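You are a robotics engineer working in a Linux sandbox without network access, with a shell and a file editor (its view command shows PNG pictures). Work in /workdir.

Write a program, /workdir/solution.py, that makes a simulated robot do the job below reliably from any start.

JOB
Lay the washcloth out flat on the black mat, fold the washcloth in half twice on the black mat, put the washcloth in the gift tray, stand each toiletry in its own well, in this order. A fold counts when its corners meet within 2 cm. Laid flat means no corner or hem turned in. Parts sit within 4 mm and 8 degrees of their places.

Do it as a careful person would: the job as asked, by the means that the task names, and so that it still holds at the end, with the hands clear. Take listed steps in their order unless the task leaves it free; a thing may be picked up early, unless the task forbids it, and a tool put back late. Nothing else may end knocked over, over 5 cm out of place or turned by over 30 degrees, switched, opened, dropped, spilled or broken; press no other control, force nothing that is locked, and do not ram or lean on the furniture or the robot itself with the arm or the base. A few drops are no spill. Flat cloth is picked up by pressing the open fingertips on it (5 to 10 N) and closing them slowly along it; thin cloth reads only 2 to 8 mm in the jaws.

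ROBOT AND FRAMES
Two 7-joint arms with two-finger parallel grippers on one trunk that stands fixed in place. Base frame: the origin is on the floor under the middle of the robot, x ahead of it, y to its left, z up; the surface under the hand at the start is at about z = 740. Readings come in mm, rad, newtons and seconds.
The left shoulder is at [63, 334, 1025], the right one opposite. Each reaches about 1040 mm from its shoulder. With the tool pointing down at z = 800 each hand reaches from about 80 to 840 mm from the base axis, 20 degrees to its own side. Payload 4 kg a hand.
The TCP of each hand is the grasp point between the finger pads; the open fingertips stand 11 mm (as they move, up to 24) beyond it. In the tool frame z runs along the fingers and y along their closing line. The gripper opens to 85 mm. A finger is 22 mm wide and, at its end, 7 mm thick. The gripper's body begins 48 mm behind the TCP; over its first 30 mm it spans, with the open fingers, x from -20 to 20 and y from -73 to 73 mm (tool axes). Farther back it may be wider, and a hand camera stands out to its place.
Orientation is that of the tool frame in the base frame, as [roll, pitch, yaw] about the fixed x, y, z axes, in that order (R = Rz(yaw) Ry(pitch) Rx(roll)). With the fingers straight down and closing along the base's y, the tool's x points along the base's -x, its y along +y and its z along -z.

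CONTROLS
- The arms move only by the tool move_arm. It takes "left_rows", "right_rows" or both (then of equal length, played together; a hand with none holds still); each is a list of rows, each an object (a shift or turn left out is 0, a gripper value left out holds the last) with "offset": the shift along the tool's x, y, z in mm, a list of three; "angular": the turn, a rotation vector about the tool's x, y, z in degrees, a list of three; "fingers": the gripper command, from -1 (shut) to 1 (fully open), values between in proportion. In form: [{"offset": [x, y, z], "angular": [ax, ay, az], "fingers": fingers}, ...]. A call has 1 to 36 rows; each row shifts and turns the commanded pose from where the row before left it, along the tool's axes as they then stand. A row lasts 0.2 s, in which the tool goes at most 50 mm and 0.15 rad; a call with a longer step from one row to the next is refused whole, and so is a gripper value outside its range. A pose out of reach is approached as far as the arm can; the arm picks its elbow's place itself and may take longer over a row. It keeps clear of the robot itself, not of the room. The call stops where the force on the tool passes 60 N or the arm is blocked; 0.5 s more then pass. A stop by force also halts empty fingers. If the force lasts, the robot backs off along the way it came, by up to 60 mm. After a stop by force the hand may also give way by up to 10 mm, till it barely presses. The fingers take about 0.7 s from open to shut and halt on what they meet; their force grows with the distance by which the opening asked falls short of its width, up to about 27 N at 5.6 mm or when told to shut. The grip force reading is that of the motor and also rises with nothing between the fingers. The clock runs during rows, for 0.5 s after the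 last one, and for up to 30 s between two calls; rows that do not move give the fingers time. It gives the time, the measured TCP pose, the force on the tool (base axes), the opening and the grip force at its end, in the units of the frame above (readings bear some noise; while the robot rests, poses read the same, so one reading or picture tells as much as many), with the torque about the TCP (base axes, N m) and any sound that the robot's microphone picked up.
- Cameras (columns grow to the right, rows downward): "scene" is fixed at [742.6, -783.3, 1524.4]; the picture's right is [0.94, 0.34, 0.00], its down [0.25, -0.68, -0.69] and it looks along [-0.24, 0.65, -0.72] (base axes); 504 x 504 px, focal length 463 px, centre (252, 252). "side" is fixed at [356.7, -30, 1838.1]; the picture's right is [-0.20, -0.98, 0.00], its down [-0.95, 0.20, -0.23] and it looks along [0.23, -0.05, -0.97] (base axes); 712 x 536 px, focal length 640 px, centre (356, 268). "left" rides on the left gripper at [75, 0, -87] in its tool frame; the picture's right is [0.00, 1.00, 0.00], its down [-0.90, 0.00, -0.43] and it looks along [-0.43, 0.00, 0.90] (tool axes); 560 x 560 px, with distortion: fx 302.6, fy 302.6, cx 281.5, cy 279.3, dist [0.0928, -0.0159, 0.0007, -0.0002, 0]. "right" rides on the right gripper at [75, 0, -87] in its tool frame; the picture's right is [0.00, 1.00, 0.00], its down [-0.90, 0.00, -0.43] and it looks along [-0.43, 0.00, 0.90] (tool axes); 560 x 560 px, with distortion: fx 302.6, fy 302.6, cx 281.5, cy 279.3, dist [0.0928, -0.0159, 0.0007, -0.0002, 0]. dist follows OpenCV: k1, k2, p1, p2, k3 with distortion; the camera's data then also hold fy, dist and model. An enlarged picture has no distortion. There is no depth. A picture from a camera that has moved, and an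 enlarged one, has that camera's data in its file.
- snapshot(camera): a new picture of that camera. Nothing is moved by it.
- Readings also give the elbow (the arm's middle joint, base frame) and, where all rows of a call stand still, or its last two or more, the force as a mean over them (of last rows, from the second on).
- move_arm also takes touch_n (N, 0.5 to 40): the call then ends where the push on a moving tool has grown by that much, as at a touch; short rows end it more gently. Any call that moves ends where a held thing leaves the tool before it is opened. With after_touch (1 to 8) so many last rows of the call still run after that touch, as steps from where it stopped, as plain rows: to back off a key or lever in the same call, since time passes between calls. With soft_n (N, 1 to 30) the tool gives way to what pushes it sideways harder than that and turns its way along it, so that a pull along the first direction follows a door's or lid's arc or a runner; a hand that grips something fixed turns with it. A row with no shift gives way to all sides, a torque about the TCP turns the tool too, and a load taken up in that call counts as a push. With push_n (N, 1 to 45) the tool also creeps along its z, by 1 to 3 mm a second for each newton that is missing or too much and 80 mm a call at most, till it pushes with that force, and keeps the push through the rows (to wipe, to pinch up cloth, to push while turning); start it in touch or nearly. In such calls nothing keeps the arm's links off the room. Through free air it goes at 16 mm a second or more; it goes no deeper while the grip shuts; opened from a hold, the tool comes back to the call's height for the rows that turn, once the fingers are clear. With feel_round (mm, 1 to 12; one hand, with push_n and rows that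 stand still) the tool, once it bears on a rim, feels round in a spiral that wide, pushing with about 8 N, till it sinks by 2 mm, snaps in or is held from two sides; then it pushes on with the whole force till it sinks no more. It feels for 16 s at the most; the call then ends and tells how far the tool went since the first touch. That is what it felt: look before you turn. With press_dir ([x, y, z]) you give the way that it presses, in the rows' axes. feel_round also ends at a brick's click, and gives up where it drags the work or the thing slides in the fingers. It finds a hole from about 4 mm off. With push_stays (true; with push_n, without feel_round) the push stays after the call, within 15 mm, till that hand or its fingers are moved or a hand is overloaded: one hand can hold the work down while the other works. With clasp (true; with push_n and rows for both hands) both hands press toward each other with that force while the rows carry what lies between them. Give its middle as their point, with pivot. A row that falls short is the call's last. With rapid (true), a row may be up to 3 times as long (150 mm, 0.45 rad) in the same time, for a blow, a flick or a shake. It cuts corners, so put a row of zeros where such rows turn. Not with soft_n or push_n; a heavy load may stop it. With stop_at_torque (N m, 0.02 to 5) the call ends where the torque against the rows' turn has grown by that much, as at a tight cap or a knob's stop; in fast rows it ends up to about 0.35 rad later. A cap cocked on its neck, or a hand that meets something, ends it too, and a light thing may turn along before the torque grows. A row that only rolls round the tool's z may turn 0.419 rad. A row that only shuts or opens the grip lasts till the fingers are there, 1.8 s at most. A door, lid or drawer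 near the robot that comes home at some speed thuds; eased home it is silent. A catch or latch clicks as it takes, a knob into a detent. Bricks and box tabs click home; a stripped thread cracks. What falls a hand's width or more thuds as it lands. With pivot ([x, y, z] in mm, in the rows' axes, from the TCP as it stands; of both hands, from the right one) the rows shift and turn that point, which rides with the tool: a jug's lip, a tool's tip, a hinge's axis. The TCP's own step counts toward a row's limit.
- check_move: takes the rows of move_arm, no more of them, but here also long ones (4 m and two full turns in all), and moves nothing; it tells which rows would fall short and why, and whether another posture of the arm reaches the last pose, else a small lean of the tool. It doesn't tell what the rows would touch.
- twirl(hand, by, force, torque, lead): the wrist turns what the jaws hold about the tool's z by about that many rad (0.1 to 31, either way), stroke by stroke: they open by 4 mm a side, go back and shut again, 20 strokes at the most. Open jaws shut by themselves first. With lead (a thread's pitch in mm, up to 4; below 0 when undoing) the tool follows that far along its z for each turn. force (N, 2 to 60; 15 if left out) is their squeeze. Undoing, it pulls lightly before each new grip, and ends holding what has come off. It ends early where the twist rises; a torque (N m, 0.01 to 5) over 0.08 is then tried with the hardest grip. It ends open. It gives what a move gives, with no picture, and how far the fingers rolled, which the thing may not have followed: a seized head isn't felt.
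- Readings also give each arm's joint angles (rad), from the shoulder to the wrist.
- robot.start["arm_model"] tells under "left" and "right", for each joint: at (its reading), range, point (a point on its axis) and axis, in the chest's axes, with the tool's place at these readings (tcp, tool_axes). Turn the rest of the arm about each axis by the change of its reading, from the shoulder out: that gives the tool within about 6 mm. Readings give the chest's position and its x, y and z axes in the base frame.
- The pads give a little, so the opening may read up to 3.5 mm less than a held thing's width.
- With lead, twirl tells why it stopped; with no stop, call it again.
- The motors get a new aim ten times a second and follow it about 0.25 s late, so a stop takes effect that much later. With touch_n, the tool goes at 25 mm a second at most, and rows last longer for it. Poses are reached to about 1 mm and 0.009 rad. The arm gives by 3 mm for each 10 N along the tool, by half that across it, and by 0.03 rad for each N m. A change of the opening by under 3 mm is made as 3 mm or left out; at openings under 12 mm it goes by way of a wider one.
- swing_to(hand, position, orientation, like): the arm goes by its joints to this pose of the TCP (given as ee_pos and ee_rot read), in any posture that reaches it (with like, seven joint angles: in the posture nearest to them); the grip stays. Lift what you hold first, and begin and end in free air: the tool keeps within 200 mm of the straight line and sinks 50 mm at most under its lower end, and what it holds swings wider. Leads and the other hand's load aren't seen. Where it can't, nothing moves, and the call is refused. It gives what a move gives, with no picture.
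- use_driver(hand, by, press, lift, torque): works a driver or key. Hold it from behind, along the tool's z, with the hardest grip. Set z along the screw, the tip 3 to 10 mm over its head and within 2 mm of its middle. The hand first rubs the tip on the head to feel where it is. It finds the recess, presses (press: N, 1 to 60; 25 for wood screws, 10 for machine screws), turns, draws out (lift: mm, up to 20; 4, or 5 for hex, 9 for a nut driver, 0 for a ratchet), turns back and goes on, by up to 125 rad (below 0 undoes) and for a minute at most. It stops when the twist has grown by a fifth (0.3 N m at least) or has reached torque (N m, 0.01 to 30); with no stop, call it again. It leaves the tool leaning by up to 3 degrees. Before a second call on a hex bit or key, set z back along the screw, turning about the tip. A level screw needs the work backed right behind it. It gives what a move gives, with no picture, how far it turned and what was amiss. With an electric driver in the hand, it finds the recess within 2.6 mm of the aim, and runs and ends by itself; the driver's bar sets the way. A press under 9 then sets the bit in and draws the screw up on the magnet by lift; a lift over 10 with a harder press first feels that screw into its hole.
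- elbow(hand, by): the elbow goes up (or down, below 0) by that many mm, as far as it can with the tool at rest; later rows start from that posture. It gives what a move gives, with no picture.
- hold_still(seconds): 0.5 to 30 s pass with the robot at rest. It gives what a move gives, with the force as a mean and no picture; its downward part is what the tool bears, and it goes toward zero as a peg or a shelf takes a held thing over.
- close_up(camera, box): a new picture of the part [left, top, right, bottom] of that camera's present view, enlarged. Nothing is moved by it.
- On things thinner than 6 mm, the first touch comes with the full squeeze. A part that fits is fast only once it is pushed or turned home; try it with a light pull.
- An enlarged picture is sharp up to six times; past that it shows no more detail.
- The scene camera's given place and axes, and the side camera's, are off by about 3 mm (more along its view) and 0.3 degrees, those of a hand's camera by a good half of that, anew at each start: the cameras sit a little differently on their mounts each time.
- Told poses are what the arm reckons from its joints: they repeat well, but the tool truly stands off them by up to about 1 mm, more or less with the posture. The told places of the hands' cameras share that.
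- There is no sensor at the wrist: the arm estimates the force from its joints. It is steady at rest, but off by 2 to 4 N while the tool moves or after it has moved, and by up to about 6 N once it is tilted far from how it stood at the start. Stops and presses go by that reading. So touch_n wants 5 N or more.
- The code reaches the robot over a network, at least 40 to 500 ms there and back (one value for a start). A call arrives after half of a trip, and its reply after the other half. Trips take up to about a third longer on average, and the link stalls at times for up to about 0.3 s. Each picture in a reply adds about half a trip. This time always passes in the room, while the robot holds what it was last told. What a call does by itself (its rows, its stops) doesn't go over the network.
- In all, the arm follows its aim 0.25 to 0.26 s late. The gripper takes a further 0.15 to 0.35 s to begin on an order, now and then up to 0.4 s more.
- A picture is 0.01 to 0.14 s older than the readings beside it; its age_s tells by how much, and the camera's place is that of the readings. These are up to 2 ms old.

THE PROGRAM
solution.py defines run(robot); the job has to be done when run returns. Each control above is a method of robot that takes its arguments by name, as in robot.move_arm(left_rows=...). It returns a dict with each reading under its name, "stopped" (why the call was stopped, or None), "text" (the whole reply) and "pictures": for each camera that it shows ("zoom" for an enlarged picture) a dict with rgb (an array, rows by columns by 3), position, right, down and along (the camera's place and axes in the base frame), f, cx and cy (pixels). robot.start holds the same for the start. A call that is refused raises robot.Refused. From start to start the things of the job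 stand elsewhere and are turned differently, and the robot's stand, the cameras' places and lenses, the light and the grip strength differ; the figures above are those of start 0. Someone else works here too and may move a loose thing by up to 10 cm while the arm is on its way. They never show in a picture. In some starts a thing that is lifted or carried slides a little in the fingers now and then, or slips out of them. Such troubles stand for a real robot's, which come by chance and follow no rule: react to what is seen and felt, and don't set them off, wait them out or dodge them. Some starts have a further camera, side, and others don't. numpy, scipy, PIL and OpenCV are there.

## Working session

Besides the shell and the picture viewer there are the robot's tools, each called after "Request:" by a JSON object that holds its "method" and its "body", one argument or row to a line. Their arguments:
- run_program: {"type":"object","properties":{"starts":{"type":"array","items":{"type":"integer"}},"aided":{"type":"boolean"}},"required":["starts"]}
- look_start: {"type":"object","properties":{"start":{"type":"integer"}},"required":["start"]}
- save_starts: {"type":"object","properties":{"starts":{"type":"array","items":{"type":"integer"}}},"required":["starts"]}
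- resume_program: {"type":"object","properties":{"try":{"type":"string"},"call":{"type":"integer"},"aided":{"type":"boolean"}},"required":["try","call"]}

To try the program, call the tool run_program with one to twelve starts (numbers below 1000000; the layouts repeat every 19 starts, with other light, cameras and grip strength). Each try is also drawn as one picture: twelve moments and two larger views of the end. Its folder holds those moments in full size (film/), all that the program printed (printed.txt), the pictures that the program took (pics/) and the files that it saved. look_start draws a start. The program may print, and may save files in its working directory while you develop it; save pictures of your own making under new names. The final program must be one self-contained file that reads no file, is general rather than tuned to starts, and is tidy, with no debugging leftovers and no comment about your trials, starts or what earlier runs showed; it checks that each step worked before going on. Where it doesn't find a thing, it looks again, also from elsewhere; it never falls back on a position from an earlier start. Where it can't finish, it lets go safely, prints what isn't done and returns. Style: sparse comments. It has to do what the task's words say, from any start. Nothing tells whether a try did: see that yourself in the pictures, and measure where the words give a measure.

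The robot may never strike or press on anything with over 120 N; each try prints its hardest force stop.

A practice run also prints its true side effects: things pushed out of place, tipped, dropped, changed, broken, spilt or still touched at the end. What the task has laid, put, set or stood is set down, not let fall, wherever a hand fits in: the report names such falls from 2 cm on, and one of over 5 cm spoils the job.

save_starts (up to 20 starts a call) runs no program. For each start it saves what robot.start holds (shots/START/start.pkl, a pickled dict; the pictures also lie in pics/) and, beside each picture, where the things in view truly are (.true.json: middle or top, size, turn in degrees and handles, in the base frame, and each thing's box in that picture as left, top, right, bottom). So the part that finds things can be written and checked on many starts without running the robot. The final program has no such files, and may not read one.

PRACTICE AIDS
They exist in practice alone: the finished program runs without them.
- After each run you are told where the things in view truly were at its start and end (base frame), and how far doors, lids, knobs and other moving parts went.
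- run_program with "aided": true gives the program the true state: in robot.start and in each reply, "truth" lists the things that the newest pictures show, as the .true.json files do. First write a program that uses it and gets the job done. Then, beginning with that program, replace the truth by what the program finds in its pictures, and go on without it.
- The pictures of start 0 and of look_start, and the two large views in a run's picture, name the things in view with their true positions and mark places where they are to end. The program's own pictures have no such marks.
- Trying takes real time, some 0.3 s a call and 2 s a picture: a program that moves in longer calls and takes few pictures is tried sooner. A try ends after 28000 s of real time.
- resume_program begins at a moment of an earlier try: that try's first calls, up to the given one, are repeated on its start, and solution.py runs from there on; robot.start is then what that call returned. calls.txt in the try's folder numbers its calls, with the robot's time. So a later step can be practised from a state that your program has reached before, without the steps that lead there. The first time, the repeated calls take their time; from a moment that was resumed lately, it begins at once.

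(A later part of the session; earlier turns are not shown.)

```bash
cd /workdir && cat src/e_cloth.py
```

```text
# ---------------------------------------------------------------- handling the cloth

JAWS = 55.0
BITE = 49.0
SPAN = CLOTH - 46
SAFE_Z = TABLE + 170
FOLD_TOLERANCE = 20.0


class Pinch:
    """A hold on the cloth. The inner finger lands on `spot`, and `way` leads from the outer finger to it.

    With no layers given, both fingers land on the cloth, either side of the spot, and take a tuck of its top.
    """

    def __init__(self, hand, spot, way, sign, jaws=JAWS, layers=1):
        self.hand, self.way, self.sign, self.jaws, self.layers = hand, way, sign, jaws, layers
        self.step, self.steepest = {0: (0, 0), 1: (2, 20), 2: (8, 20), 4: (P['step3'], P['tilt3'])}[layers]
        self.spot = at(spot, MAT_TOP + self.step + 1)
        leans = {deg: lean(self.tool(way), toward(way + 90), deg) for deg in range(-36, 37, 4)}
        eases = {}
        for deg, self.R in leans.items():
            eases[deg] = min(0.1, ease(hand, *self.above(0)), ease(hand, *self.above(90, jaws))) - abs(deg) / 300
        best = max(eases, key=eases.get)
        self.R, self.ease = leans[best], eases[best]
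        self.mark, self.spot = self.spot, self.spot + toward(way + 90) * np.clip(best / 2.5, -7, 7)

    def tool(self, way):
        return down(way + 90 * self.sign)

    def twist(self):
        """Roughly how far the wrist's last joint is from the middle of its range."""
        return wrap(heading(self.R[:, 0]) - heading(self.spot - shoulder(self.hand)))

    def above(self, height, opening=None):
        """The pose, raised by `height`, with the inner fingertip on the cloth and the outer one on the mat."""
        opening = 6.0 * self.layers if opening is None else opening
        R = lean(self.R, toward(self.way), min(self.steepest, 57 * self.step / (opening + 7)))
        back = self.sign * R[:, 1] * opening / 2 if self.layers else 0
        return tcp(self.spot + UP * height - back, R, opening), R

    def closing(self):
        openings = np.arange(self.jaws - 4, max(14, 5 * self.layers), -4)
        poses = [(*self.above(0, w), w) for w in openings] + [(*self.above(0, openings[-1] - 8), 0)] * 3
        return rows_of(self.above(0, self.jaws), poses)

    def pose(self, tip, way, slope=0.0, slope_way=0.0):
        return within_reach(self.hand, tip, lean(self.tool(way), toward(slope_way), slope))


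def pinches_at(hand, spot, way, jaws=JAWS, layers=1):
    """The pinch with the hand either way round, the easier first."""
    both = [Pinch(hand, spot, way, sign, jaws, layers) for sign in (1, -1)]
    return sorted(both, key=lambda g: abs(g.twist()) / 3000 - g.ease)


def corner_pinches(hand, corner):
    return pinches_at(hand, corner.point + corner.inward * BITE, heading(corner.inward))


class Cloth:
    """Looks at the washcloth, takes hold of it and lays it out flat."""

    def __init__(self, rig):
        self.rig = rig
        self.mat = None

    def spot(self, x, y, z=0.0):
        return self.mat.spot(x, y, CLOTH_TOP + z)

    def berth(self, x, y, z):
        """A spot relative to where on the mat the flat cloth is easiest to reach."""
        return self.spot(x + np.clip((630 - self.mat.centre[0]) / 3, -3, 15), y - 14, z)

    def on_mat(self, points, margin):
        return np.all(np.abs(self.mat.local(points)[..., :2]) < MAT / 2 - margin)

    def parked(self, hand):
        y = self.mat.centre[1]
        p = vec(470, max(y + 300, 420) if hand == 'left' else y - 380, TABLE + 230)
        yaw = max(range(-180, 180, 15), key=lambda a: min(0.1, ease(hand, p, down(a)))
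                  - abs(self.rig.roll_to(hand, p, down(a))) / 50)
        return p, down(yaw)

    def park(self, hand):
        if norm(self.rig.pose(hand)[0] - self.parked(hand)[0]) > 15:
            self.rig.rise([hand], SAFE_Z)
            self.rig.travel({hand: self.parked(hand)}, OPEN)

    def find_mat(self):
        rig = self.rig
        rig.rise(HANDS, SAFE_Z)
        for x, y in ((510, 160), (450, 300), (600, 0), (450, -150)):
            self.mat = Mat(x, y, 0)
            for _ in range(3):
                rig.travel({'left': rig.vantage('left', self.spot(0, 0), self.spot(-40, 0, 555)),
                            'right': self.parked('right')}, OPEN)
                box = mat_box(rig.snap('left'))
                log('MAT', box)  # DEV
                if box is None or box[1].min() < 150:
                    break
                self.mat = Mat(*box[0][:2], box[2])
                if np.abs(np.sort(box[1]) - MAT).max() < 14:
                    return self.calibrate()
        raise Trouble('the mat was not found')

    def calibrate(self):
        def sight(view):
            points = self.mat.edges()[0]
            shown, cloth = self.rig.unhidden('left', view, points), pink_mask(view)
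            if cloth is not None:
                shown &= view.sample(cv2.dilate(np.uint8(cloth), None, iterations=6), points[None])[0] == 0
            mat = fit_site(view, self.mat, shown, 10)
            self.mat = mat or self.mat
            return mat, shown

        self.rig.calibrate('left', [self.rig.vantage('left', self.spot(0, 0), self.spot(0, 0, height), [self.mat.yaw + yaw])
                                    for yaw, height in ((90, 420), (0, 300), (-90, 420))], sight)

    def view(self, hand, target, half=215.0):
        """A picture from above of all within `half` of the target."""
        rig = self.rig
        eye = target + UP * max(250, 2.05 * half + 30)
        goals = {hand: rig.vantage(hand, target, eye, self.mat.yaw + vec(0, 90, -90, 180))}
        if not self.holds(OTHER[hand]):
            goals[OTHER[hand]] = self.parked(OTHER[hand])
        rig.rise(goals, SAFE_Z)
        rig.travel(goals, OPEN)
        return rig.zoom(hand, square(target, half, self.mat.yaw))

    def find(self):
        """A hand that sees the whole cloth, its view, and the cloth's outline."""
        for hand, x, y in (('left', 0, 0), ('right', -40, -300), ('left', 0, 250), ('right', 0, -600)):
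            target = self.spot(x, y)
            for _ in range(3):
                view = self.view(hand, target)
                outline = cloth_outline(view, CLOTH_TOP)
                if outline is None or area(outline) < 4000:
                    break
                if view.inside(view.project(outline), 4).all():
                    return hand, view, outline
                target = box_round(outline)[0]
        raise Trouble('the washcloth was not found')

    def corners(self, hand, first, target, half=215.0):
        """Takes a second picture beside the first, to tell corners lying on the mat from folds."""
        p, R = self.rig.pose(hand)
        swings = [turn(toward(angle + 90), 14) for angle in (0, 180, 90 * SIDE[hand])]
        poses = [(target + swing @ (p - target), swing @ R) for swing in swings]
        self.rig.travel({hand: max(poses, key=lambda pose: min(0.1, ease(hand, *pose)) - pose[0][0] / 1e4)})
        found = lying_corners([first, self.rig.zoom(hand, square(target, half, self.mat.yaw))], CLOTH_TOP)
        log_corners(self.rig, found)  # DEV
        return [corner for corner in found if corner.score > 15]

    def holds(self, hand):
        return 1.0 < self.rig.width(hand) < 29

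    def pinch(self, pinches, outline):
        """Presses the open fingertips down and sweeps the outer one up to the inner one."""
        rig = self.rig
        hands = [g.hand for g in pinches]
        if not rig.travel({g.hand: g.above(90, g.jaws) for g in pinches}, pinches[0].jaws):
            raise Trouble('the cloth is out of reach')
        for g in pinches:
            distances = np.linalg.norm((outline - g.spot + toward(g.way) * g.jaws * 0.9 * bool(g.layers))[:, :2], axis=1)
            edge = outline[np.argmin(distances)]
            view = rig.zoom(g.hand, square(edge, 60, g.way))
            now = cloth_outline(view, edge[2])
            if now is None or np.linalg.norm(now - edge, axis=1).min() > (12 if g.layers else 30):
                raise Trouble('the cloth is no longer where it was seen')
        rig.move({g.hand: [g.above(45 if g.layers else 70, g.jaws)] for g in pinches}, 25)
        rig.move({g.hand: [g.above(5, g.jaws)] for g in pinches}, touch_n=6)
        for _ in range(4):
            rig.call('move_arm', **{hand + '_rows': [{}] * 4 for hand in hands}, push_n=7)
            if all(rig.force(hand)[2] > 3 for hand in hands):
                break
        rig.call('move_arm', **{g.hand + '_rows': g.closing() for g in pinches}, push_n=7)
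        rig.move({hand: [(rig.pose(hand)[0] + UP * 14, rig.pose(hand)[1])] for hand in hands}, 7)
        if not all(map(self.holds, hands)):
            raise Trouble('the fingers missed the cloth')

    def carry(self, paths, step=15.0):
        """Moves the holding hands through their poses, and checks that the cloth came along."""
        self.rig.move(paths, step)
        if not all(map(self.holds, paths)):
            raise Trouble('the cloth slipped out of the fingers')
        if any(norm(self.rig.pose(hand)[0] - path[-1][0]) > 20 for hand, path in paths.items()):
            raise Trouble('the arm could not carry the cloth there')

    def release(self, ways, opening=30.0, away=60.0):
        """Opens the hands and draws each out of the cloth in its given direction."""
        rig = self.rig
        rig.fingers(ways, opening)
        rig.move({hand: [within_reach(hand, rig.tip(hand) + toward(way) * away + UP * z, rig.pose(hand)[1]) for z in (2, 90)]
                  for hand, way in ways.items()}, 15)

    def let_down(self):
        """Lays whatever is held on the mat and lets go."""
        rig = self.rig
        held = list(filter(self.holds, HANDS))
        if held:
            x, y, z = self.mat.local(np.mean([rig.tip(hand) for hand in held], 0))
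            shift = self.spot(*np.clip((x, y), -110, 110)) - self.spot(x, y)
            if z > TABLE + 50:
                rig.move({hand: [within_reach(hand, at(rig.tip(hand) + shift, level), rig.pose(hand)[1])
                                 for level in (max(z, TABLE + 80), TABLE + 50)] for hand in held}, 15)
        rig.fingers(HANDS, JAWS)
        rig.rise(HANDS, SAFE_Z)

    def edge_pose(self, g, hang_way, span, x, z, swing):
        """One hand's pose in holding an edge stretched across the mat; `swing` turns it toward the robot."""
        side = SIDE[g.hand]
        return g.pose(self.berth(x, side * span / 2, z), hang_way + 45 * side * swing,
                      35, self.mat.yaw - side * (90 - 45 * swing))

    def pair(self, options, hanging=True):
        """The best of the options for both hands: its merit, the pinches, and their `way` once the cloth hangs."""
        best = []
        for pinches in itertools.product(*options):
            across = heading(pinches[0].spot - pinches[1].spot)
            body = sum(np.sin(np.radians(g.way - across)) * len(choices) ** 2 for g, choices in zip(pinches, options))
            way = self.mat.yaw + 180 * (body > 0)
            merit = (sum(g.ease - abs(self.rig.roll_to(g.hand, *g.above(0))) / 100 for g in pinches)
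                     + min(0, gap(*(g.above(0, g.jaws) for g in pinches)) - 20) / 60)
            if hanging:
                merit += min(min(0.15, ease(g.hand, *self.edge_pose(g, way, SPAN, *place)))
                             for g in pinches for place in ((120, 200, 0), (-105, 0, 1)))
                merit -= sum(max(0, abs(g.twist() + wrap(way - g.way)) - 130) for g in pinches) / 30
            best.append((merit, pinches, way))
        log('PAIR', *[b[0] for b in best], gap(*(g.above(0, g.jaws) for g in max(best, key=lambda b: b[0])[1])))  # DEV
        return max(best, key=lambda choice: choice[0])

    def spread(self, pinches, way, span):
        """Lifts the cloth by two neighbouring corners and trails it onto the mat, toward the robot."""
        tips = [self.rig.tip(g.hand) for g in pinches]
        centre, across = (tips[0] + tips[1]) / 2, tips[0] - tips[1]
        top = self.berth(60, 0, CLOTH + 10)
        paths = {}
        for g in pinches:
            side, path = SIDE[g.hand], []
            for s, rise in ((0, 0.5), (0.25, 0.8), (0.5, 1), (0.75, 1)):
                angle = heading(across) + s * wrap(self.mat.yaw + 90 - heading(across))
                reach = min(span, norm(across) * (1 - rise) + span * rise) / 2
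                tip = at(centre + (top - centre) * s, CLOTH_TOP + (CLOTH + 10) * rise) + toward(angle) * side * reach
                path.append(g.pose(tip, g.way + s * wrap(way - g.way), 35 * s, angle + 90 + 90 * side))
            paths[g.hand] = path + [self.edge_pose(g, way, span, *place) for place in (
                (60, CLOTH + 10, 0), (175, CLOTH - 15, 0), (150, 220, 0), (20, 115, 0.4), (-77, 22, 1), (-105, 10, 1))]
        self.carry({hand: path[:6] for hand, path in paths.items()}, 30)
        self.carry({hand: path[6:] for hand, path in paths.items()}, 22)
        self.release({hand: self.mat.yaw + 135 * SIDE[hand] for hand in HANDS})

    def trail(self, g):
        """Lifts the held cloth till it hangs free, and draws it out across the mat."""
        rig, hand = self.rig, g.hand
        way = 225 if hand == 'left' else 45
        self.carry({hand: [within_reach(hand, at(rig.tip(hand), TABLE + 410), rig.pose(hand)[1])]}, 20)
        R = max((g.tool(self.mat.yaw + way + a) for a in (0, 180)), key=lambda R: R[:, 0] @ (self.spot(0, 0) - shoulder(hand)))
        poses = [within_reach(hand, self.spot(*toward(way)[:2] * along, z), R) for along, z in ((-130, 400), (-130, 300), (160, 25))]
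        rig.travel({hand: poses[0]})
        self.carry({hand: poses[1:]}, 22)
        self.release({hand: self.mat.yaw + way}, JAWS, 30)

    def shake_out(self, outline, spot):
        """Takes the cloth by a tuck of its top layer, so that its folds fall open."""
        hand = 'left' if self.mat.local(spot)[1] > -MAT[1] / 2 else 'right'
        g = pinches_at(hand, spot, heading(middle(outline) - spot) + 90, 45, 0)[0]
        self.park(OTHER[hand])
        self.pinch([g], outline)
        self.trail(g)

    def draw_out(self, outline, corner):
        """Draws one corner out of the heap, and spreads the cloth if the next corner shows at the end of its edge."""
        hand = 'left' if corner.inward[1] < 0 else 'right'
        other, g = OTHER[hand], corner_pinches(hand, corner)[0]
        self.park(other)
        self.pinch([g], outline)
        g.spot = self.spot(*np.clip(self.mat.local(g.spot - corner.inward * 135)[:2], (-230, -270), (180, 230)))
        self.carry({hand: [g.pose(g.mark + UP * 60, g.way), g.pose(g.spot + UP * 70, g.way)]}, 22)
        target = g.spot + corner.inward * 210
        view = self.view(other, target, 170)
        for second in self.corners(other, view, target, 170):
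            if (195 < norm(second.point - g.spot) < CLOTH and second.score > 30 and max(second.lengths) > 150
                    and second.sides[np.argmax(second.lengths)] @ unit(g.spot - second.point) > 0.9):
                merit, pinches, way = self.pair([[g] if h == hand else corner_pinches(h, second) for h in HANDS])
                if merit > -0.5:
                    self.pinch([pinches[HANDS.index(other)]], cloth_outline(view, CLOTH_TOP))
                    return self.spread(pinches, way, SPAN)
        log('RESULT no neighbour')  # DEV
        self.park(other)
        self.trail(g)

    def open_out(self, hand, view, outline, attempt):
        """Does the most promising of the moves that open the cloth further."""
        if self.on_mat(middle(outline), 40) and not looks_folded(outline):
            corners = self.corners(hand, view, box_round(outline)[0])
            plans = []
            for worth, *ends in side_pairs(outline, corners + blunt_corners(outline, corners))[:5]:
                ends.sort(key=lambda c: -c.point[1])
                merit, pinches, way = self.pair([corner_pinches(h, c) for h, c in zip(HANDS, ends)])
                span = SPAN if worth > 100 else min(SPAN, norm(pinches[0].mark - pinches[1].mark) + 20)
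                if merit > -0.5 and (worth > 100 or attempt % 4 or not corners):
                    plans.append((worth + 60 * merit, pinches, way, span))
            if plans:
                _, pinches, way, span = max(plans, key=lambda plan: plan[0])
                log('RESULT plan %d span %d' % (_, span))  # DEV
                self.pinch(pinches, outline)
                return self.spread(pinches, way, span)
            if corners:
                return self.draw_out(outline, corners[0])
        self.shake_out(outline, well_inside(outline, self.mat.yaw + 135 + 100 * (attempt // 2)))

    def stroke(self, strokes, height):
        """Draws the cloth along under the shut fingertips; `strokes` gives each hand's spot and shift."""
        rig, paths = self.rig, {}
        for hand, (spot, shift) in strokes.items():
            tip = at(spot, height)
            R = max((down(self.mat.yaw + a) for a in range(0, 360, 90)),
                    key=lambda R: 9 * min(0, ease(hand, *within_reach(hand, tip, R))) - abs(rig.roll_to(hand, tip, R)))
            paths[hand] = [within_reach(hand, tip + move, R) for move in (UP * 70, UP * 15, 0, shift, shift, shift + UP * 12)]
        if rig.travel({hand: path[0] for hand, path in paths.items()}, 0):
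            rig.move({hand: path[1:2] for hand, path in paths.items()}, 20)
            rig.move({hand: path[2:] for hand, path in paths.items()}, 4, touch_n=14)
        rig.rise(strokes, SAFE_Z)

    def lay_flat(self):
        """Returns the outline and the corners of the cloth once it lies flat on the mat."""
        for attempt in range(14):
            hand, view, outline = self.find()
            corners = flat_corners(outline)
            flat_result(self.rig, 'round%d' % attempt); cv2.imwrite('round_%03d.jpg' % _N[0], view.rgb[..., ::-1])  # DEV
            if corners and self.on_mat(outline, 1):
                yaw = box_round(outline)[2]
                self.stroke({h: (c.point + c.inward * 23, toward(yaw + 122 * SIDE[h]) * 22)
                             for h, c in zip(HANDS, corners[1:3])}, MAT_TOP + 2)
                hand, view, outline = self.find()
                corners = flat_corners(outline)
                flat_result(self.rig, 'smooth')  # DEV
                if corners and self.on_mat(outline, -5):
                    return outline, corners
            try:
                self.open_out(hand, view, outline, attempt)
            except Trouble as trouble:
                log('TROUBLE', trouble)  # DEV
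                self.let_down()
        raise Trouble('the washcloth could not be laid flat')


class Folder(Cloth):
    """Folds the flat washcloth twice and puts it in the tray."""

    # The second fold pushes the inner sheet out to the left at one end; leading it a little evens that out.
    LEADS = (5.0, 13.0)

    def outline(self, hand, target, half):
        outline = cloth_outline(self.view(hand, target, half), target[2])
        if outline is None or not looks_folded(outline):
            raise Trouble('the washcloth does not lie neatly folded')
        return outline

    def layers(self, hand, near, way):
        """Looks down on stacked corners; gives the top one, and the corner of a square round them all."""
        view = self.view(hand, near - toward(way) * 15, 85)
        outline = cloth_outline(view, near[2] - 3)
        if outline is None:
            raise Trouble('the cloth is no longer where it was seen')
        outer = at(outer_corner(outline, way), near[2])
        top = top_corner(view, outer, way)
        log_layers(self.rig, view, top, outer, way)  # DEV
        return outer if top is None else top, outer

    def first_fold(self, outline, corners):
        """Takes the two far corners over to the near ones."""
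        yaw = box_round(outline)[2]
        ahead, left = toward(yaw), toward(yaw + 90)
        options = []
        for hand, corner in zip(HANDS, corners[::3]):
            spot = corner.point - ahead * BITE - left * SIDE[hand] * 24
            slants = [pinches_at(hand, spot, yaw + 180 + slant) for slant in (0, -8, 8, -16, 16, -24, 24)]
            options.append(max(slants, key=lambda both: min(both[0].ease, -0.05)))
        pinches = self.pair(options, False)[1]
        self.pinch(pinches, outline)
        paths = {}
        for g, corner, lead in zip(pinches, corners[1:3], self.LEADS):
            span = at(corner.point + ahead * P['inset'] + left * (lead - SIDE[g.hand] * 24) - g.mark, 0)
            paths[g.hand] = [g.pose(g.spot + span * s + UP * z, g.way, slope, yaw) for s, z, slope in (
                (0.12, 42, -8), (0.3, 72, -8), (0.5, 85, 0), (0.7, 74, 10), (0.88, 48, 25), (1, 16, 35))]
        self.carry(paths)
        self.release({hand: yaw + 180 for hand in HANDS})

    def true_up(self, bottom, way, lead):
        """Strokes a top corner of the doubled cloth onto the one below it, and returns both."""
        bottom, axes = at(bottom, MAT_TOP + 15), np.array([toward(way - 45), toward(way + 45)])
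        for strokes in range(4):
            top, outer = self.layers('left', bottom, way)
            beyond = axes @ (outer - bottom)
            bottom = bottom + np.where(axes @ (outer - top) > 4, beyond, np.minimum(beyond, 0)) @ axes
            miss = bottom + lead - top
            if not P['fine'] < norm(miss) < 45 or strokes == 3:
                break
            self.stroke({'left': (top - toward(way) * 28, miss + unit(miss))}, MAT_TOP + P['h1'])
        if norm(top - bottom) > FOLD_TOLERANCE:
            raise Trouble('the corners of the first fold do not meet')
        return bottom, top

    def second_fold(self, left_end, right_end):
        """Takes the right end of the doubled cloth over to its left end, given its lower corners."""
        left = unit(left_end - right_end)
        way = heading(left)
        outline = self.outline('left', at((left_end + right_end) / 2 + toward(way - 90) * CLOTH / 4, MAT_TOP + 10), 180)
        stack(self.rig, 'f1', way - 90)  # DEV
        edge = outline[np.argmin(np.linalg.norm(outline - right_end - toward(way - 90) * (70 + P['x2']), axis=1))]
        g = pinches_at('left', edge + left * (P['jaws2'] - 8), way, P['jaws2'], 2)[0]
        self.pinch([g], outline)
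        span = left * ((left_end + right_end - 2 * g.mark) @ left + P['over2']) + toward(way - 90) * P['dx2']
        self.carry({'left': [g.pose(g.spot + span * s + UP * z, way, slope, way + 180) for s, z, slope in (
            (0.12, 38, -20), (0.3, 62, -10), (0.5, 74, 0), (0.7, 68, 15), (0.88, 48, 28), (1, 22, 35))]})
        self.release({'left': way}, 40, 75)

    def fold(self):
        """Lays the cloth flat and folds it twice; returns its outline and how far apart its corners lie."""
        outline, corners = self.lay_flat()
        order_corners(self.rig)  # DEV
        yaw = heading(corners[1].point - corners[2].point) - 90
        self.first_fold(outline, corners)
        stack(self.rig, 'f1raw', yaw)  # DEV
        (first, second), (fourth, third) = (
            self.true_up(corner.point, yaw + way, toward(yaw + 90) * lead)
            for corner, way, lead in zip(corners[1:3], (135, 225), self.LEADS))
        self.second_fold(first, fourth)
        top, outer = self.layers('left', at(first, MAT_TOP + 23), yaw + 135)
        third = top + toward(yaw + 90) * ((outer - top) @ toward(yaw + 90)) + toward(yaw) * ((third - fourth) @ toward(yaw))
        spread = max(norm((a - b)[:2]) for a, b in itertools.combinations((first, second, third, top), 2))
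        stack(self.rig, 'f2 seen %d' % spread, yaw)  # DEV
        return self.outline('left', at(first + toward(yaw - 45) * 100, MAT_TOP + 14), 120), spread

    def put_in(self, outline, packer):
        """Takes the folded cloth by its last crease and trails it over the rim into the tray."""
        rig = self.rig
        centre, sides, yaw = box_round(outline)
        back = sides[1] / 2 - P['bite3']
        self.park('left')
        packer.find_tray(packer.tray)
        g = pinches_at('right', centre - toward(yaw + 90) * back + toward(yaw) * P['x3'], yaw + 90, P['bite3'] + 12, 4)[0]
        self.pinch([g], outline)
        stack(self.rig, 'pinched', yaw)  # DEV

        def over(y, z):
            tray = packer.tray
            return g.pose(tray.spot(COMPARTMENT + P['x3'], y - back, TRAY_FLOOR + z), tray.yaw + 90, P['tilt3'] + 5 * (y > 20), tray.yaw + 90)

        self.carry({'right': [g.pose(g.spot + toward(g.way) * y + UP * z, g.way, P['tilt3'], g.way) for y, z in ((-5, 35), (-30, 55))]
                    + [over(190, 70), over(100, 66)]}, 12)
        log('RESULT tracked', packer.follow_tray(rig.snap('right')))
        self.carry({'right': [over(40, 58), over(5, 42), over(0, 26)]}, 10)
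        rig.fingers(['right'], 36)
        rig.go('right', rig.pose('right')[0] + UP * 50 - packer.tray.R[:, 1] * 12, step=8)

    def settle(self, packer):
        """Checks that the cloth lies in its compartment, and returns how far apart its corners lie."""
        view = self.view('right', packer.tray.spot(COMPARTMENT / 2, 0, TRAY_TOP), 160)
        packer.follow_tray(view)
        outline = cloth_outline(view, TRAY_FLOOR + 14)
        if outline is None or not looks_folded(outline) or np.any(
                np.abs(packer.tray.local(outline)[:, :2] - (COMPARTMENT, 0)) > (90, 99)):
            raise Trouble('the washcloth does not lie folded in the tray')
        way = box_round(outline)[2] + 135
        outer = at(outer_corner(outline, way), TRAY_FLOOR + 22)
        for strokes in range(3):
            top, outer = self.layers('right', outer, way)
            stack(self.rig, 'in seen %d' % norm(outer - top), way - 135)  # DEV
            if norm(outer - top) < P['settle'] or strokes == 2:
                return norm(outer - top)
            self.stroke({'right': (top - toward(way) * 32, 0.7 * (outer - top))}, TRAY_FLOOR + P['h3'])
```

```bash
cd /workdir && cat src/c_trayvis.py src/d_itemvis.py
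```

```text
# ---------------------------------------------------------------- seeing the tray

TRAY_TOP = TABLE + 36
TRAY_FLOOR = TABLE + 6
WELL_FLOOR = TABLE + 18
WELL_ROW = 91.7
COMPARTMENT = -40.0
WELLS = {'toner bottle': (79.9, 17), 'cream jar': (30.9, 22), 'soap carton': (-14.2, (25, 13)),
         'serum bottle': (-51.3, 13.5), 'balm stick': (-85.3, 10)}


def ring(size, z, x=0.0, y=0.0, pitch=3.0):
    """Points round a level circle (a radius) or rectangle (two half sides), and their outward normals."""
    if np.isscalar(size):
        normals = np.array([toward(a) for a in np.linspace(0, 360, max(24, int(6.3 * size / pitch)), endpoint=False)])
        return normals * size + vec(x, y, z), normals
    points, normals = [], []
    for a in (0, 90, 180, 270):
        out, along = toward(a) * at(size, 0), toward(a + 90) * at(size, 0)
        for s in np.linspace(-1, 1, int(2 * norm(along) / pitch) + 2):
            points.append(out + s * along)
            normals.append(toward(a))
    return np.array(points) + vec(x, y, z), np.array(normals)


def tray_edges():
    """The edges of the tray's top face in the tray's own frame, with normals that point off that face."""
    holes = [ring((88, 97), TRAY_TOP, COMPARTMENT, pitch=6)]
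    holes += [ring(size, TRAY_TOP - 1, WELL_ROW, y) for y, size in WELLS.values()]
    points, normals = ring((135, 105), TRAY_TOP, pitch=6)
    return np.vstack([points] + [p for p, _ in holes]), np.vstack([normals] + [-n for _, n in holes])


class Site:
    """Where a thing with known edges is. The edges' normals point from their light side to the dark."""

    EDGES = NORMALS = None

    def __init__(self, x, y, yaw):
        self.centre, self.yaw, self.R = vec(x, y, 0), yaw, turn(UP, yaw)

    def spot(self, x, y, z):
        return self.centre + self.R @ vec(x, y, z)

    def local(self, points):
        return (points - self.centre) @ self.R

    def edges(self):
        return self.centre + self.EDGES @ self.R.T, self.NORMALS @ self.R.T

    def moved(self, x, y, yaw):
        return type(self)(self.centre[0] + x, self.centre[1] + y, self.yaw + yaw)


class Tray(Site):
    EDGES, NORMALS = tray_edges()


class Mat(Site):
    EDGES, NORMALS = ring(MAT / 2, MAT_TOP, pitch=6) * vec(1, -1)[:, None, None]


def search_tray(view, near, reach):
    """The best match for the tray's edges within `reach` of the tray `near`."""
    cell, half = 2.5, 70
    steps = np.arange(-half - int(reach / cell), half + int(reach / cell) + 1) * cell
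    grid = near.centre + np.stack(np.broadcast_arrays(steps[:, None], steps, TRAY_TOP), -1)
    light = np.log(view.sample(cv2.GaussianBlur(view.rgb[..., 1].astype(np.float32), (0, 0), 1), grid) + 10)
    slope = np.dstack([ndimage.gaussian_filter(light, 1, order) for order in ((1, 0), (0, 1))])
    slope *= view.inside(view.project(grid), 10)[..., None] / (np.linalg.norm(slope, axis=2, keepdims=True) + 0.02)
    found = []
    for yaw in near.yaw + np.arange(-36, 37, 2):
        points, normals = Tray(0, 0, yaw).edges()
        pattern = np.zeros((2 * half + 1, 2 * half + 1, 2), np.float32)
        np.add.at(pattern, tuple(np.round(points[:, :2].T / cell).astype(int) + half), -normals[:, :2])
        match = cv2.matchTemplate(slope, pattern, cv2.TM_CCORR)
        i, j = np.unravel_index(match.argmax(), match.shape)
        found.append((match.max(), *grid[i + half, j + half, :2], yaw))
    return Tray(*max(found)[1:])


def trace_edges(view, site, shown, reach):
    """Which of the shown edge points have an edge in the picture within `reach`, and its pixels."""
    points, normals = site.edges()
    wall = ((view.origin - points) * normals).sum(1) / (view.origin[2] - TRAY_TOP) * (TRAY_TOP - TABLE)
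    grazed = (wall > 0) & (wall < reach + 1) & (points[:, 2] == TRAY_TOP)
    index = np.flatnonzero(shown & ~grazed & view.inside(view.project(points), 10))
    if not len(index):
        return index, np.zeros((0, 2)), 0.0
    offsets = np.arange(-reach - 2, reach + 2, 0.1)
    lines = points[index, None] + offsets[:, None] * normals[index, None]
    light = view.sample(cv2.GaussianBlur(view.rgb[..., 1].astype(np.float32), (0, 0), 0.8), lines)
    fall = -ndimage.gaussian_filter1d(light, 4, order=1)
    best = 20 + fall[:, 20:-20].argmax(1)
    rows = np.arange(len(index))
    good = (light[rows, best - 18] > 1.05 * light[rows, best + 18] + 2) & (np.abs(offsets[best]) < reach - 0.2)
    return index[good], view.project(lines[rows, best])[good], good.mean()


def edge_errors(view, site, index, pixels):
    points, normals = (part[index] for part in site.edges())
    return ((view.on_plane(pixels, points[:, 2:]) - points) * normals).sum(1)


def fit_site(view, site, shown, off=5):
    """The site moved onto its edges in the picture, or None if too few of them are there."""
    for reach in (off, 2.5):
        index, pixels, share = trace_edges(view, site, shown, reach)
        if len(index) < 40:
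            return None
        fit = optimize.least_squares(lambda v: np.r_[edge_errors(view, site.moved(*v), index, pixels), 0.1 * v],
                                     np.zeros(3), loss='soft_l1', f_scale=0.3)
        site = site.moved(*fit.x)
    log('TRAY', site.centre[:2], site.yaw, len(index), share, np.mean(np.abs(fit.fun) < 1.5), np.median(np.abs(fit.fun)))  # DEV
    return site if share * np.mean(np.abs(fit.fun) < 1.5) > 0.5 else None


def mount_error(sightings):
    """How the camera sits off its told place, from views of a site taken with the hand turned several ways."""
    traces = [trace_edges(view, site, shown, 3)[:2] for view, site, shown in sightings]
    site = sightings[0][1]

    def errors(v):
        misses = [edge_errors(view.adjusted(v[3:]), site.moved(*v[:3]), *trace)
                  for (view, _, _), trace in zip(sightings, traces)]
        return np.concatenate(misses + [v[3:] * vec(0.3, 0.3, 0.3, 3, 3, 3)])

    fit = optimize.least_squares(errors, np.zeros(9), loss='soft_l1', f_scale=0.3)
    log('MOUNT', str(np.round(fit.x[3:], 2).tolist()), site.moved(*fit.x[:3]).centre, np.median(np.abs(fit.fun)))  # DEV
    return fit.x[3:] if np.median(np.abs(fit.fun)) < 0.4 and norm(fit.x[3:6]) < 10 else None


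def colour_cast(view, tray):
    """The chroma of the grey table beside the tray."""
    places = [[tray.spot(x, y, TABLE) for x in range(-120, 180, 10)] for y in range(-240, -130, 10)]
    return np.median(chroma(view.sample(cv2.blur(view.rgb.astype(np.float32), (5, 5)), places)), (1, 2))


# ---------------------------------------------------------------- seeing the toiletries

# Hue and its tolerance in degrees, and the least strength, in the plane of `chroma`.
COLOURS = {'gold': (-78, 25, 0.3), 'orange': (-31, 21, 0.22), 'blue': (136, 25, 0.11),
           'purple': (66, 22, 0.14), 'green': (-144, 25, 0.14)}
# The parts from the foot up: colour, radius or half sides, bottom, top.
PARTS = {'toner bottle': (('blue', 16, 0, 72), ('gold', 10.3, 72, 90)),
         'cream jar': (('white', 21, 0, 28), ('gold', 20.3, 28, 40)),
         'soap carton': (('green', (12, 24), 0, 50),),
         'serum bottle': (('orange', 12.5, 0, 52), ('gold', 7.5, 52, 76)),
         'balm stick': (('purple', 9, 0, 41), ('gold', 8.7, 41, 62))}


class Colours(dict):
    """For each colour, how much each pixel of a view has it, from 0 to 1; under 'white', the log brightness."""

    def __init__(self, view, cast):
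        super().__init__()
        self.view = view
        rgb = cv2.GaussianBlur(view.rgb.astype(np.float32), (0, 0), 0.7)
        red, blue = chroma(rgb)
        red, blue = red - cast[0], blue - cast[1]
        hue, strength = np.degrees(np.arctan2(blue, red)), np.hypot(red, blue)
        for name, (wanted, tolerance, least) in COLOURS.items():
            self[name] = (np.clip((tolerance - np.abs(wrap(hue - wanted))) / 8 + 0.5, 0, 1)
                          * np.clip((strength / least - 1) * 1.7 + 0.5, 0, 1)).astype(np.float32)
        self['white'] = np.log(rgb[..., 1] + 10)
        self['gold'][self.glare(rgb)] = 1

    def glare(self, rgb):
        """Small round patches where a cap mirrors a lamp."""
        bright = (rgb[..., 0] > max(215, 0.93 * rgb[..., 0].max())) & (rgb[..., 1] > 195)
        _, labels, stats, _ = cv2.connectedComponentsWithStats(np.uint8(bright), connectivity=4)
        extent = stats[:, 2:4].max(1)
        small = extent * (self.view.origin[2] - TABLE - 60) / self.view.focal[0] < 60
        return bright & (small & (stats[:, cv2.CC_STAT_AREA] > 0.25 * extent ** 2))[labels]


@functools.lru_cache(None)
def rims(size, low, high):
    return np.vstack([ring(size, z, pitch=3 if np.isscalar(size) else 99)[0] for z in (low, high)])


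class Thing:
    """A toiletry at a pose: the middle of its foot, and its axes with z running from foot to top."""

    def __init__(self, name, foot, R):
        self.name, self.foot, self.R = name, foot, R
        self.parts = PARTS[name]
        self.main = next(part for part in self.parts if part[0] != 'white')
        self.height = self.parts[-1][3]
        self.middle = self.point(self.height / 2)
        self.round = np.isscalar(self.main[1])
        self.size = np.r_[2 * np.broadcast_to(self.parts[0][1], 2), self.height]
        self.upright = R[2, 2] > 0.98
        self.score = self.quality = 0.0

    def point(self, height):
        return self.foot + self.R[:, 2] * height

    def moved(self, shift, rotation=np.eye(3)):
        """Shifted, and turned about its middle."""
        R = rotation @ self.R
        return Thing(self.name, self.middle + shift - R[:, 2] * self.height / 2, R)

    def carried(self, before, after):
        """Where it is once the hand that holds it has gone from one pose to another."""
        rotation = after[1] @ before[1].T
        return Thing(self.name, after[0] + rotation @ (self.foot - before[0]), rotation @ self.R)

    def surface(self):
        rings = [ring(size, z, pitch=6)[0] for _, size, low, high in self.parts for z in np.linspace(low, high, 5)]
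        return self.foot + np.vstack(rings) @ self.R.T

    def levels(self):
        """The heights of its lowest and highest points."""
        z = self.foot[2] + np.vstack([rims(*part[1:]) for part in self.parts]) @ self.R[2]
        return z.min(), z.max()

    def hulls(self, view):
        return [cv2.convexHull(view.project(self.foot + rims(*part[1:]) @ self.R.T).astype(np.float32))[:, 0]
                for part in self.parts]

    def match(self, colours):
        """How well the parts' outlines divide their colours from the rest of the picture, up to 1."""
        view = colours.view
        scale = view.focal[0] / max(60, (self.middle - view.origin) @ view.axes[2])
        offsets = np.maximum(vec(0.4, 0.9, 1.8, 3.5) * scale, vec(0.7, 1.2, 1.8, 2.5))
        total = 0.0
        for (colour, *_), hull in zip(self.parts, self.hulls(view)):
            sides = np.roll(hull, -1, 0) - hull
            lengths = np.linalg.norm(sides, axis=1) + 1e-6
            run = np.r_[0, np.cumsum(lengths)]
            marks = (np.arange(120) + 0.5) * run[-1] / 120
            k = np.searchsorted(run, marks) - 1
            along = sides[k] / lengths[k, None]
            points = hull[k] + along * (marks - run[k])[:, None]
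            probes = np.float32(points + np.r_[-offsets, offsets][:, None, None] * along[:, ::-1] * (1, -1))
            values = cv2.remap(colours[colour], probes[..., 0], probes[..., 1], cv2.INTER_LINEAR,
                               borderMode=cv2.BORDER_REPLICATE)
            steps = (values[:4] - values[4:]) * view.inside(points)
            total += np.minimum(2 * np.abs(steps[:2]), 0.3).mean() if colour == 'white' else steps.mean()
        return total / len(self.parts)

    def coverage(self, colours):
        """For each coloured part, how much more of its colour lies where it shows than just round it."""
        view = colours.view
        hulls = self.hulls(view)
        margin = int(np.ceil(3 * view.focal[0] / norm(self.middle - view.origin)))
        labels = np.zeros(view.rgb.shape[:2], np.uint8)
        from_top = (view.origin - self.point(self.parts[0][3])) @ self.R[:, 2] > 0
        for k in range(len(hulls))[::1 if from_top else -1]:
            cv2.fillConvexPoly(labels, np.int32(hulls[k] * 16), k + 1, shift=4)
        found = []
        for k, (colour, *_) in enumerate(self.parts):
            inside = labels == k + 1
            around = (cv2.dilate(np.uint8(inside), None, iterations=margin) > 0) & ~inside
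            if colour != 'white':
                found.append(colours[colour][inside].mean() - colours[colour][around].mean() if around.any() else 0.0)
        return found


def fit_thing(thing, sights, shifts, turns=(), step=4.0, finest=0.12):
    """Climbs to the pose that matches best, shifting along and turning about the given axes."""
    def score(candidate):
        return np.mean([candidate.match(colours) for colours in sights])

    def nudged(amounts):
        shift = sum((a * axis for a, axis in zip(amounts, shifts)), np.zeros(3))
        spin = sum((a * axis for a, axis in zip(amounts[len(shifts):], turns)), np.zeros(3))
        return thing.moved(shift, Rot.from_rotvec(spin / 28).as_matrix())

    turns = [axis for axis in turns if not (thing.round and abs(axis @ thing.R[:, 2]) > 0.95)]
    n = len(shifts) + len(turns)
    amounts = np.zeros(n)
    for size in (step, -step / 2):
        amounts = optimize.minimize(lambda v: -score(nudged(v)), amounts, method='Nelder-Mead', options={
            'initial_simplex': amounts + size * np.vstack([np.zeros(n), np.eye(n)]), 'xatol': finest, 'fatol': 1}).x
    best = nudged(amounts)
    best.score = score(best)
    best.quality = np.mean([best.coverage(colours) for colours in sights], 0).min()
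    return best


def patches(colours, name):
    """The middles of the patches that have the main colour of this toiletry."""
    colour = next(part[0] for part in PARTS[name] if part[0] != 'white')
    _, _, stats, middles = cv2.connectedComponentsWithStats(np.uint8(colours[colour] > 0.5))
    sizes = stats[:, cv2.CC_STAT_AREA] * ((colours.view.origin[2] - TABLE) / colours.view.focal[0]) ** 2
    return [middles[k] for k in np.argsort(-sizes) if k and 40 < sizes[k] < 12000][:16]


def attitudes(name, fallen):
    """The ways the toiletry can stand, and with `fallen` also those it can lie in."""
    yaws = [turn(UP, yaw) for yaw in range(0, 360, 15)]
    lying = [R @ turn((0, 1, 0), 90) for R in yaws] if fallen else []
    if np.isscalar(PARTS[name][0][1]):
        return [np.eye(3)] + lying + [turn((0, 1, 0), 180)] * (fallen and PARTS[name][0][0] == 'white')
    return yaws[:12] + lying[:12]


def search_thing(name, sights, ways, floors):
    """Poses the toiletry may have, resting in one of `ways` at one of the heights `floors`, the best first."""
    guesses = []
    for R, floor in itertools.product(ways, floors):
        model = Thing(name, np.zeros(3), R)
        model = model.moved(UP * (floor - model.levels()[0]))
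        centre = model.point(np.mean(model.main[2:]))
        for colours in sights:
            if name not in colours:
                colours[name] = patches(colours, name)
            for pixel in colours[name]:
                place = colours.view.on_plane(pixel, centre[2])
                behind = unit(at(place - colours.view.origin, 0)) * (14 if R[2, 2] < -0.5 else 0)
                thing = model.moved(place + behind - centre)
                guesses.append((np.mean([thing.match(c) for c in sights]), thing))
    guesses.sort(key=lambda guess: -guess[0])
    found = []
    for kind in (1, 0, -1):
        found += [fit_thing(thing, sights, np.eye(3)[:2 + (len(floors) > 1)], [UP], finest=0.25)
                  for thing in [thing for _, thing in guesses if round(thing.R[2, 2]) == kind][:5]]
    log('SEARCH', name, *[(t.middle, t.R[2, 2], t.score, t.quality) for t in sorted(found, key=lambda t: -t.score)[:1]])  # DEV
    return sorted(filter(convincing, found), key=lambda thing: -thing.score)


def convincing(thing):
    return thing.quality > (0.58 if thing.main is thing.parts[-1] and thing.R[2, 2] > -0.5 else 0.35)


def read_label(carton, sights):
    """The carton's pose, turned so that the longer line of its print is the upper one."""
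    view = max((colours.view for colours in sights), key=lambda v: abs(unit(v.origin - carton.middle) @ carton.R[:, 0]))
    face = carton.middle + carton.R[:, 0] * np.sign((view.origin - carton.middle) @ carton.R[:, 0]) * carton.size[0] / 2
    steps = np.arange(-21.5, 21.6, 0.25)
    readings = []
    for quarter in range(4):
        turned = carton.moved(0, turn(carton.R[:, 0], 90 * quarter))
        light = view.sample(view.rgb[..., 1].astype(np.float32),
                            face + steps[:, None, None] * turned.R[:, 2] + steps[:, None] * turned.R[:, 1])
        light = ndimage.gaussian_filter(light, 1) + 1
        ink = np.maximum(0.92 - light / ndimage.grey_closing(light, 15), 0)
        upper, lower, rest = (ink[np.abs(steps - row) < 4].sum(0) + 1e-6 for row in (9, -9, 0))
        spread = [np.average(np.abs(steps), weights=line) for line in (upper, lower)]
        readings.append(((upper + lower - 2 * rest).sum(), spread[0] - spread[1], turned))
    lines = max((readings[::2], readings[1::2]), key=lambda pair: pair[0][0] + pair[1][0])
    log('LABEL', [r[:2] for r in readings])  # DEV
    return max(lines, key=lambda reading: reading[1])[2]
```

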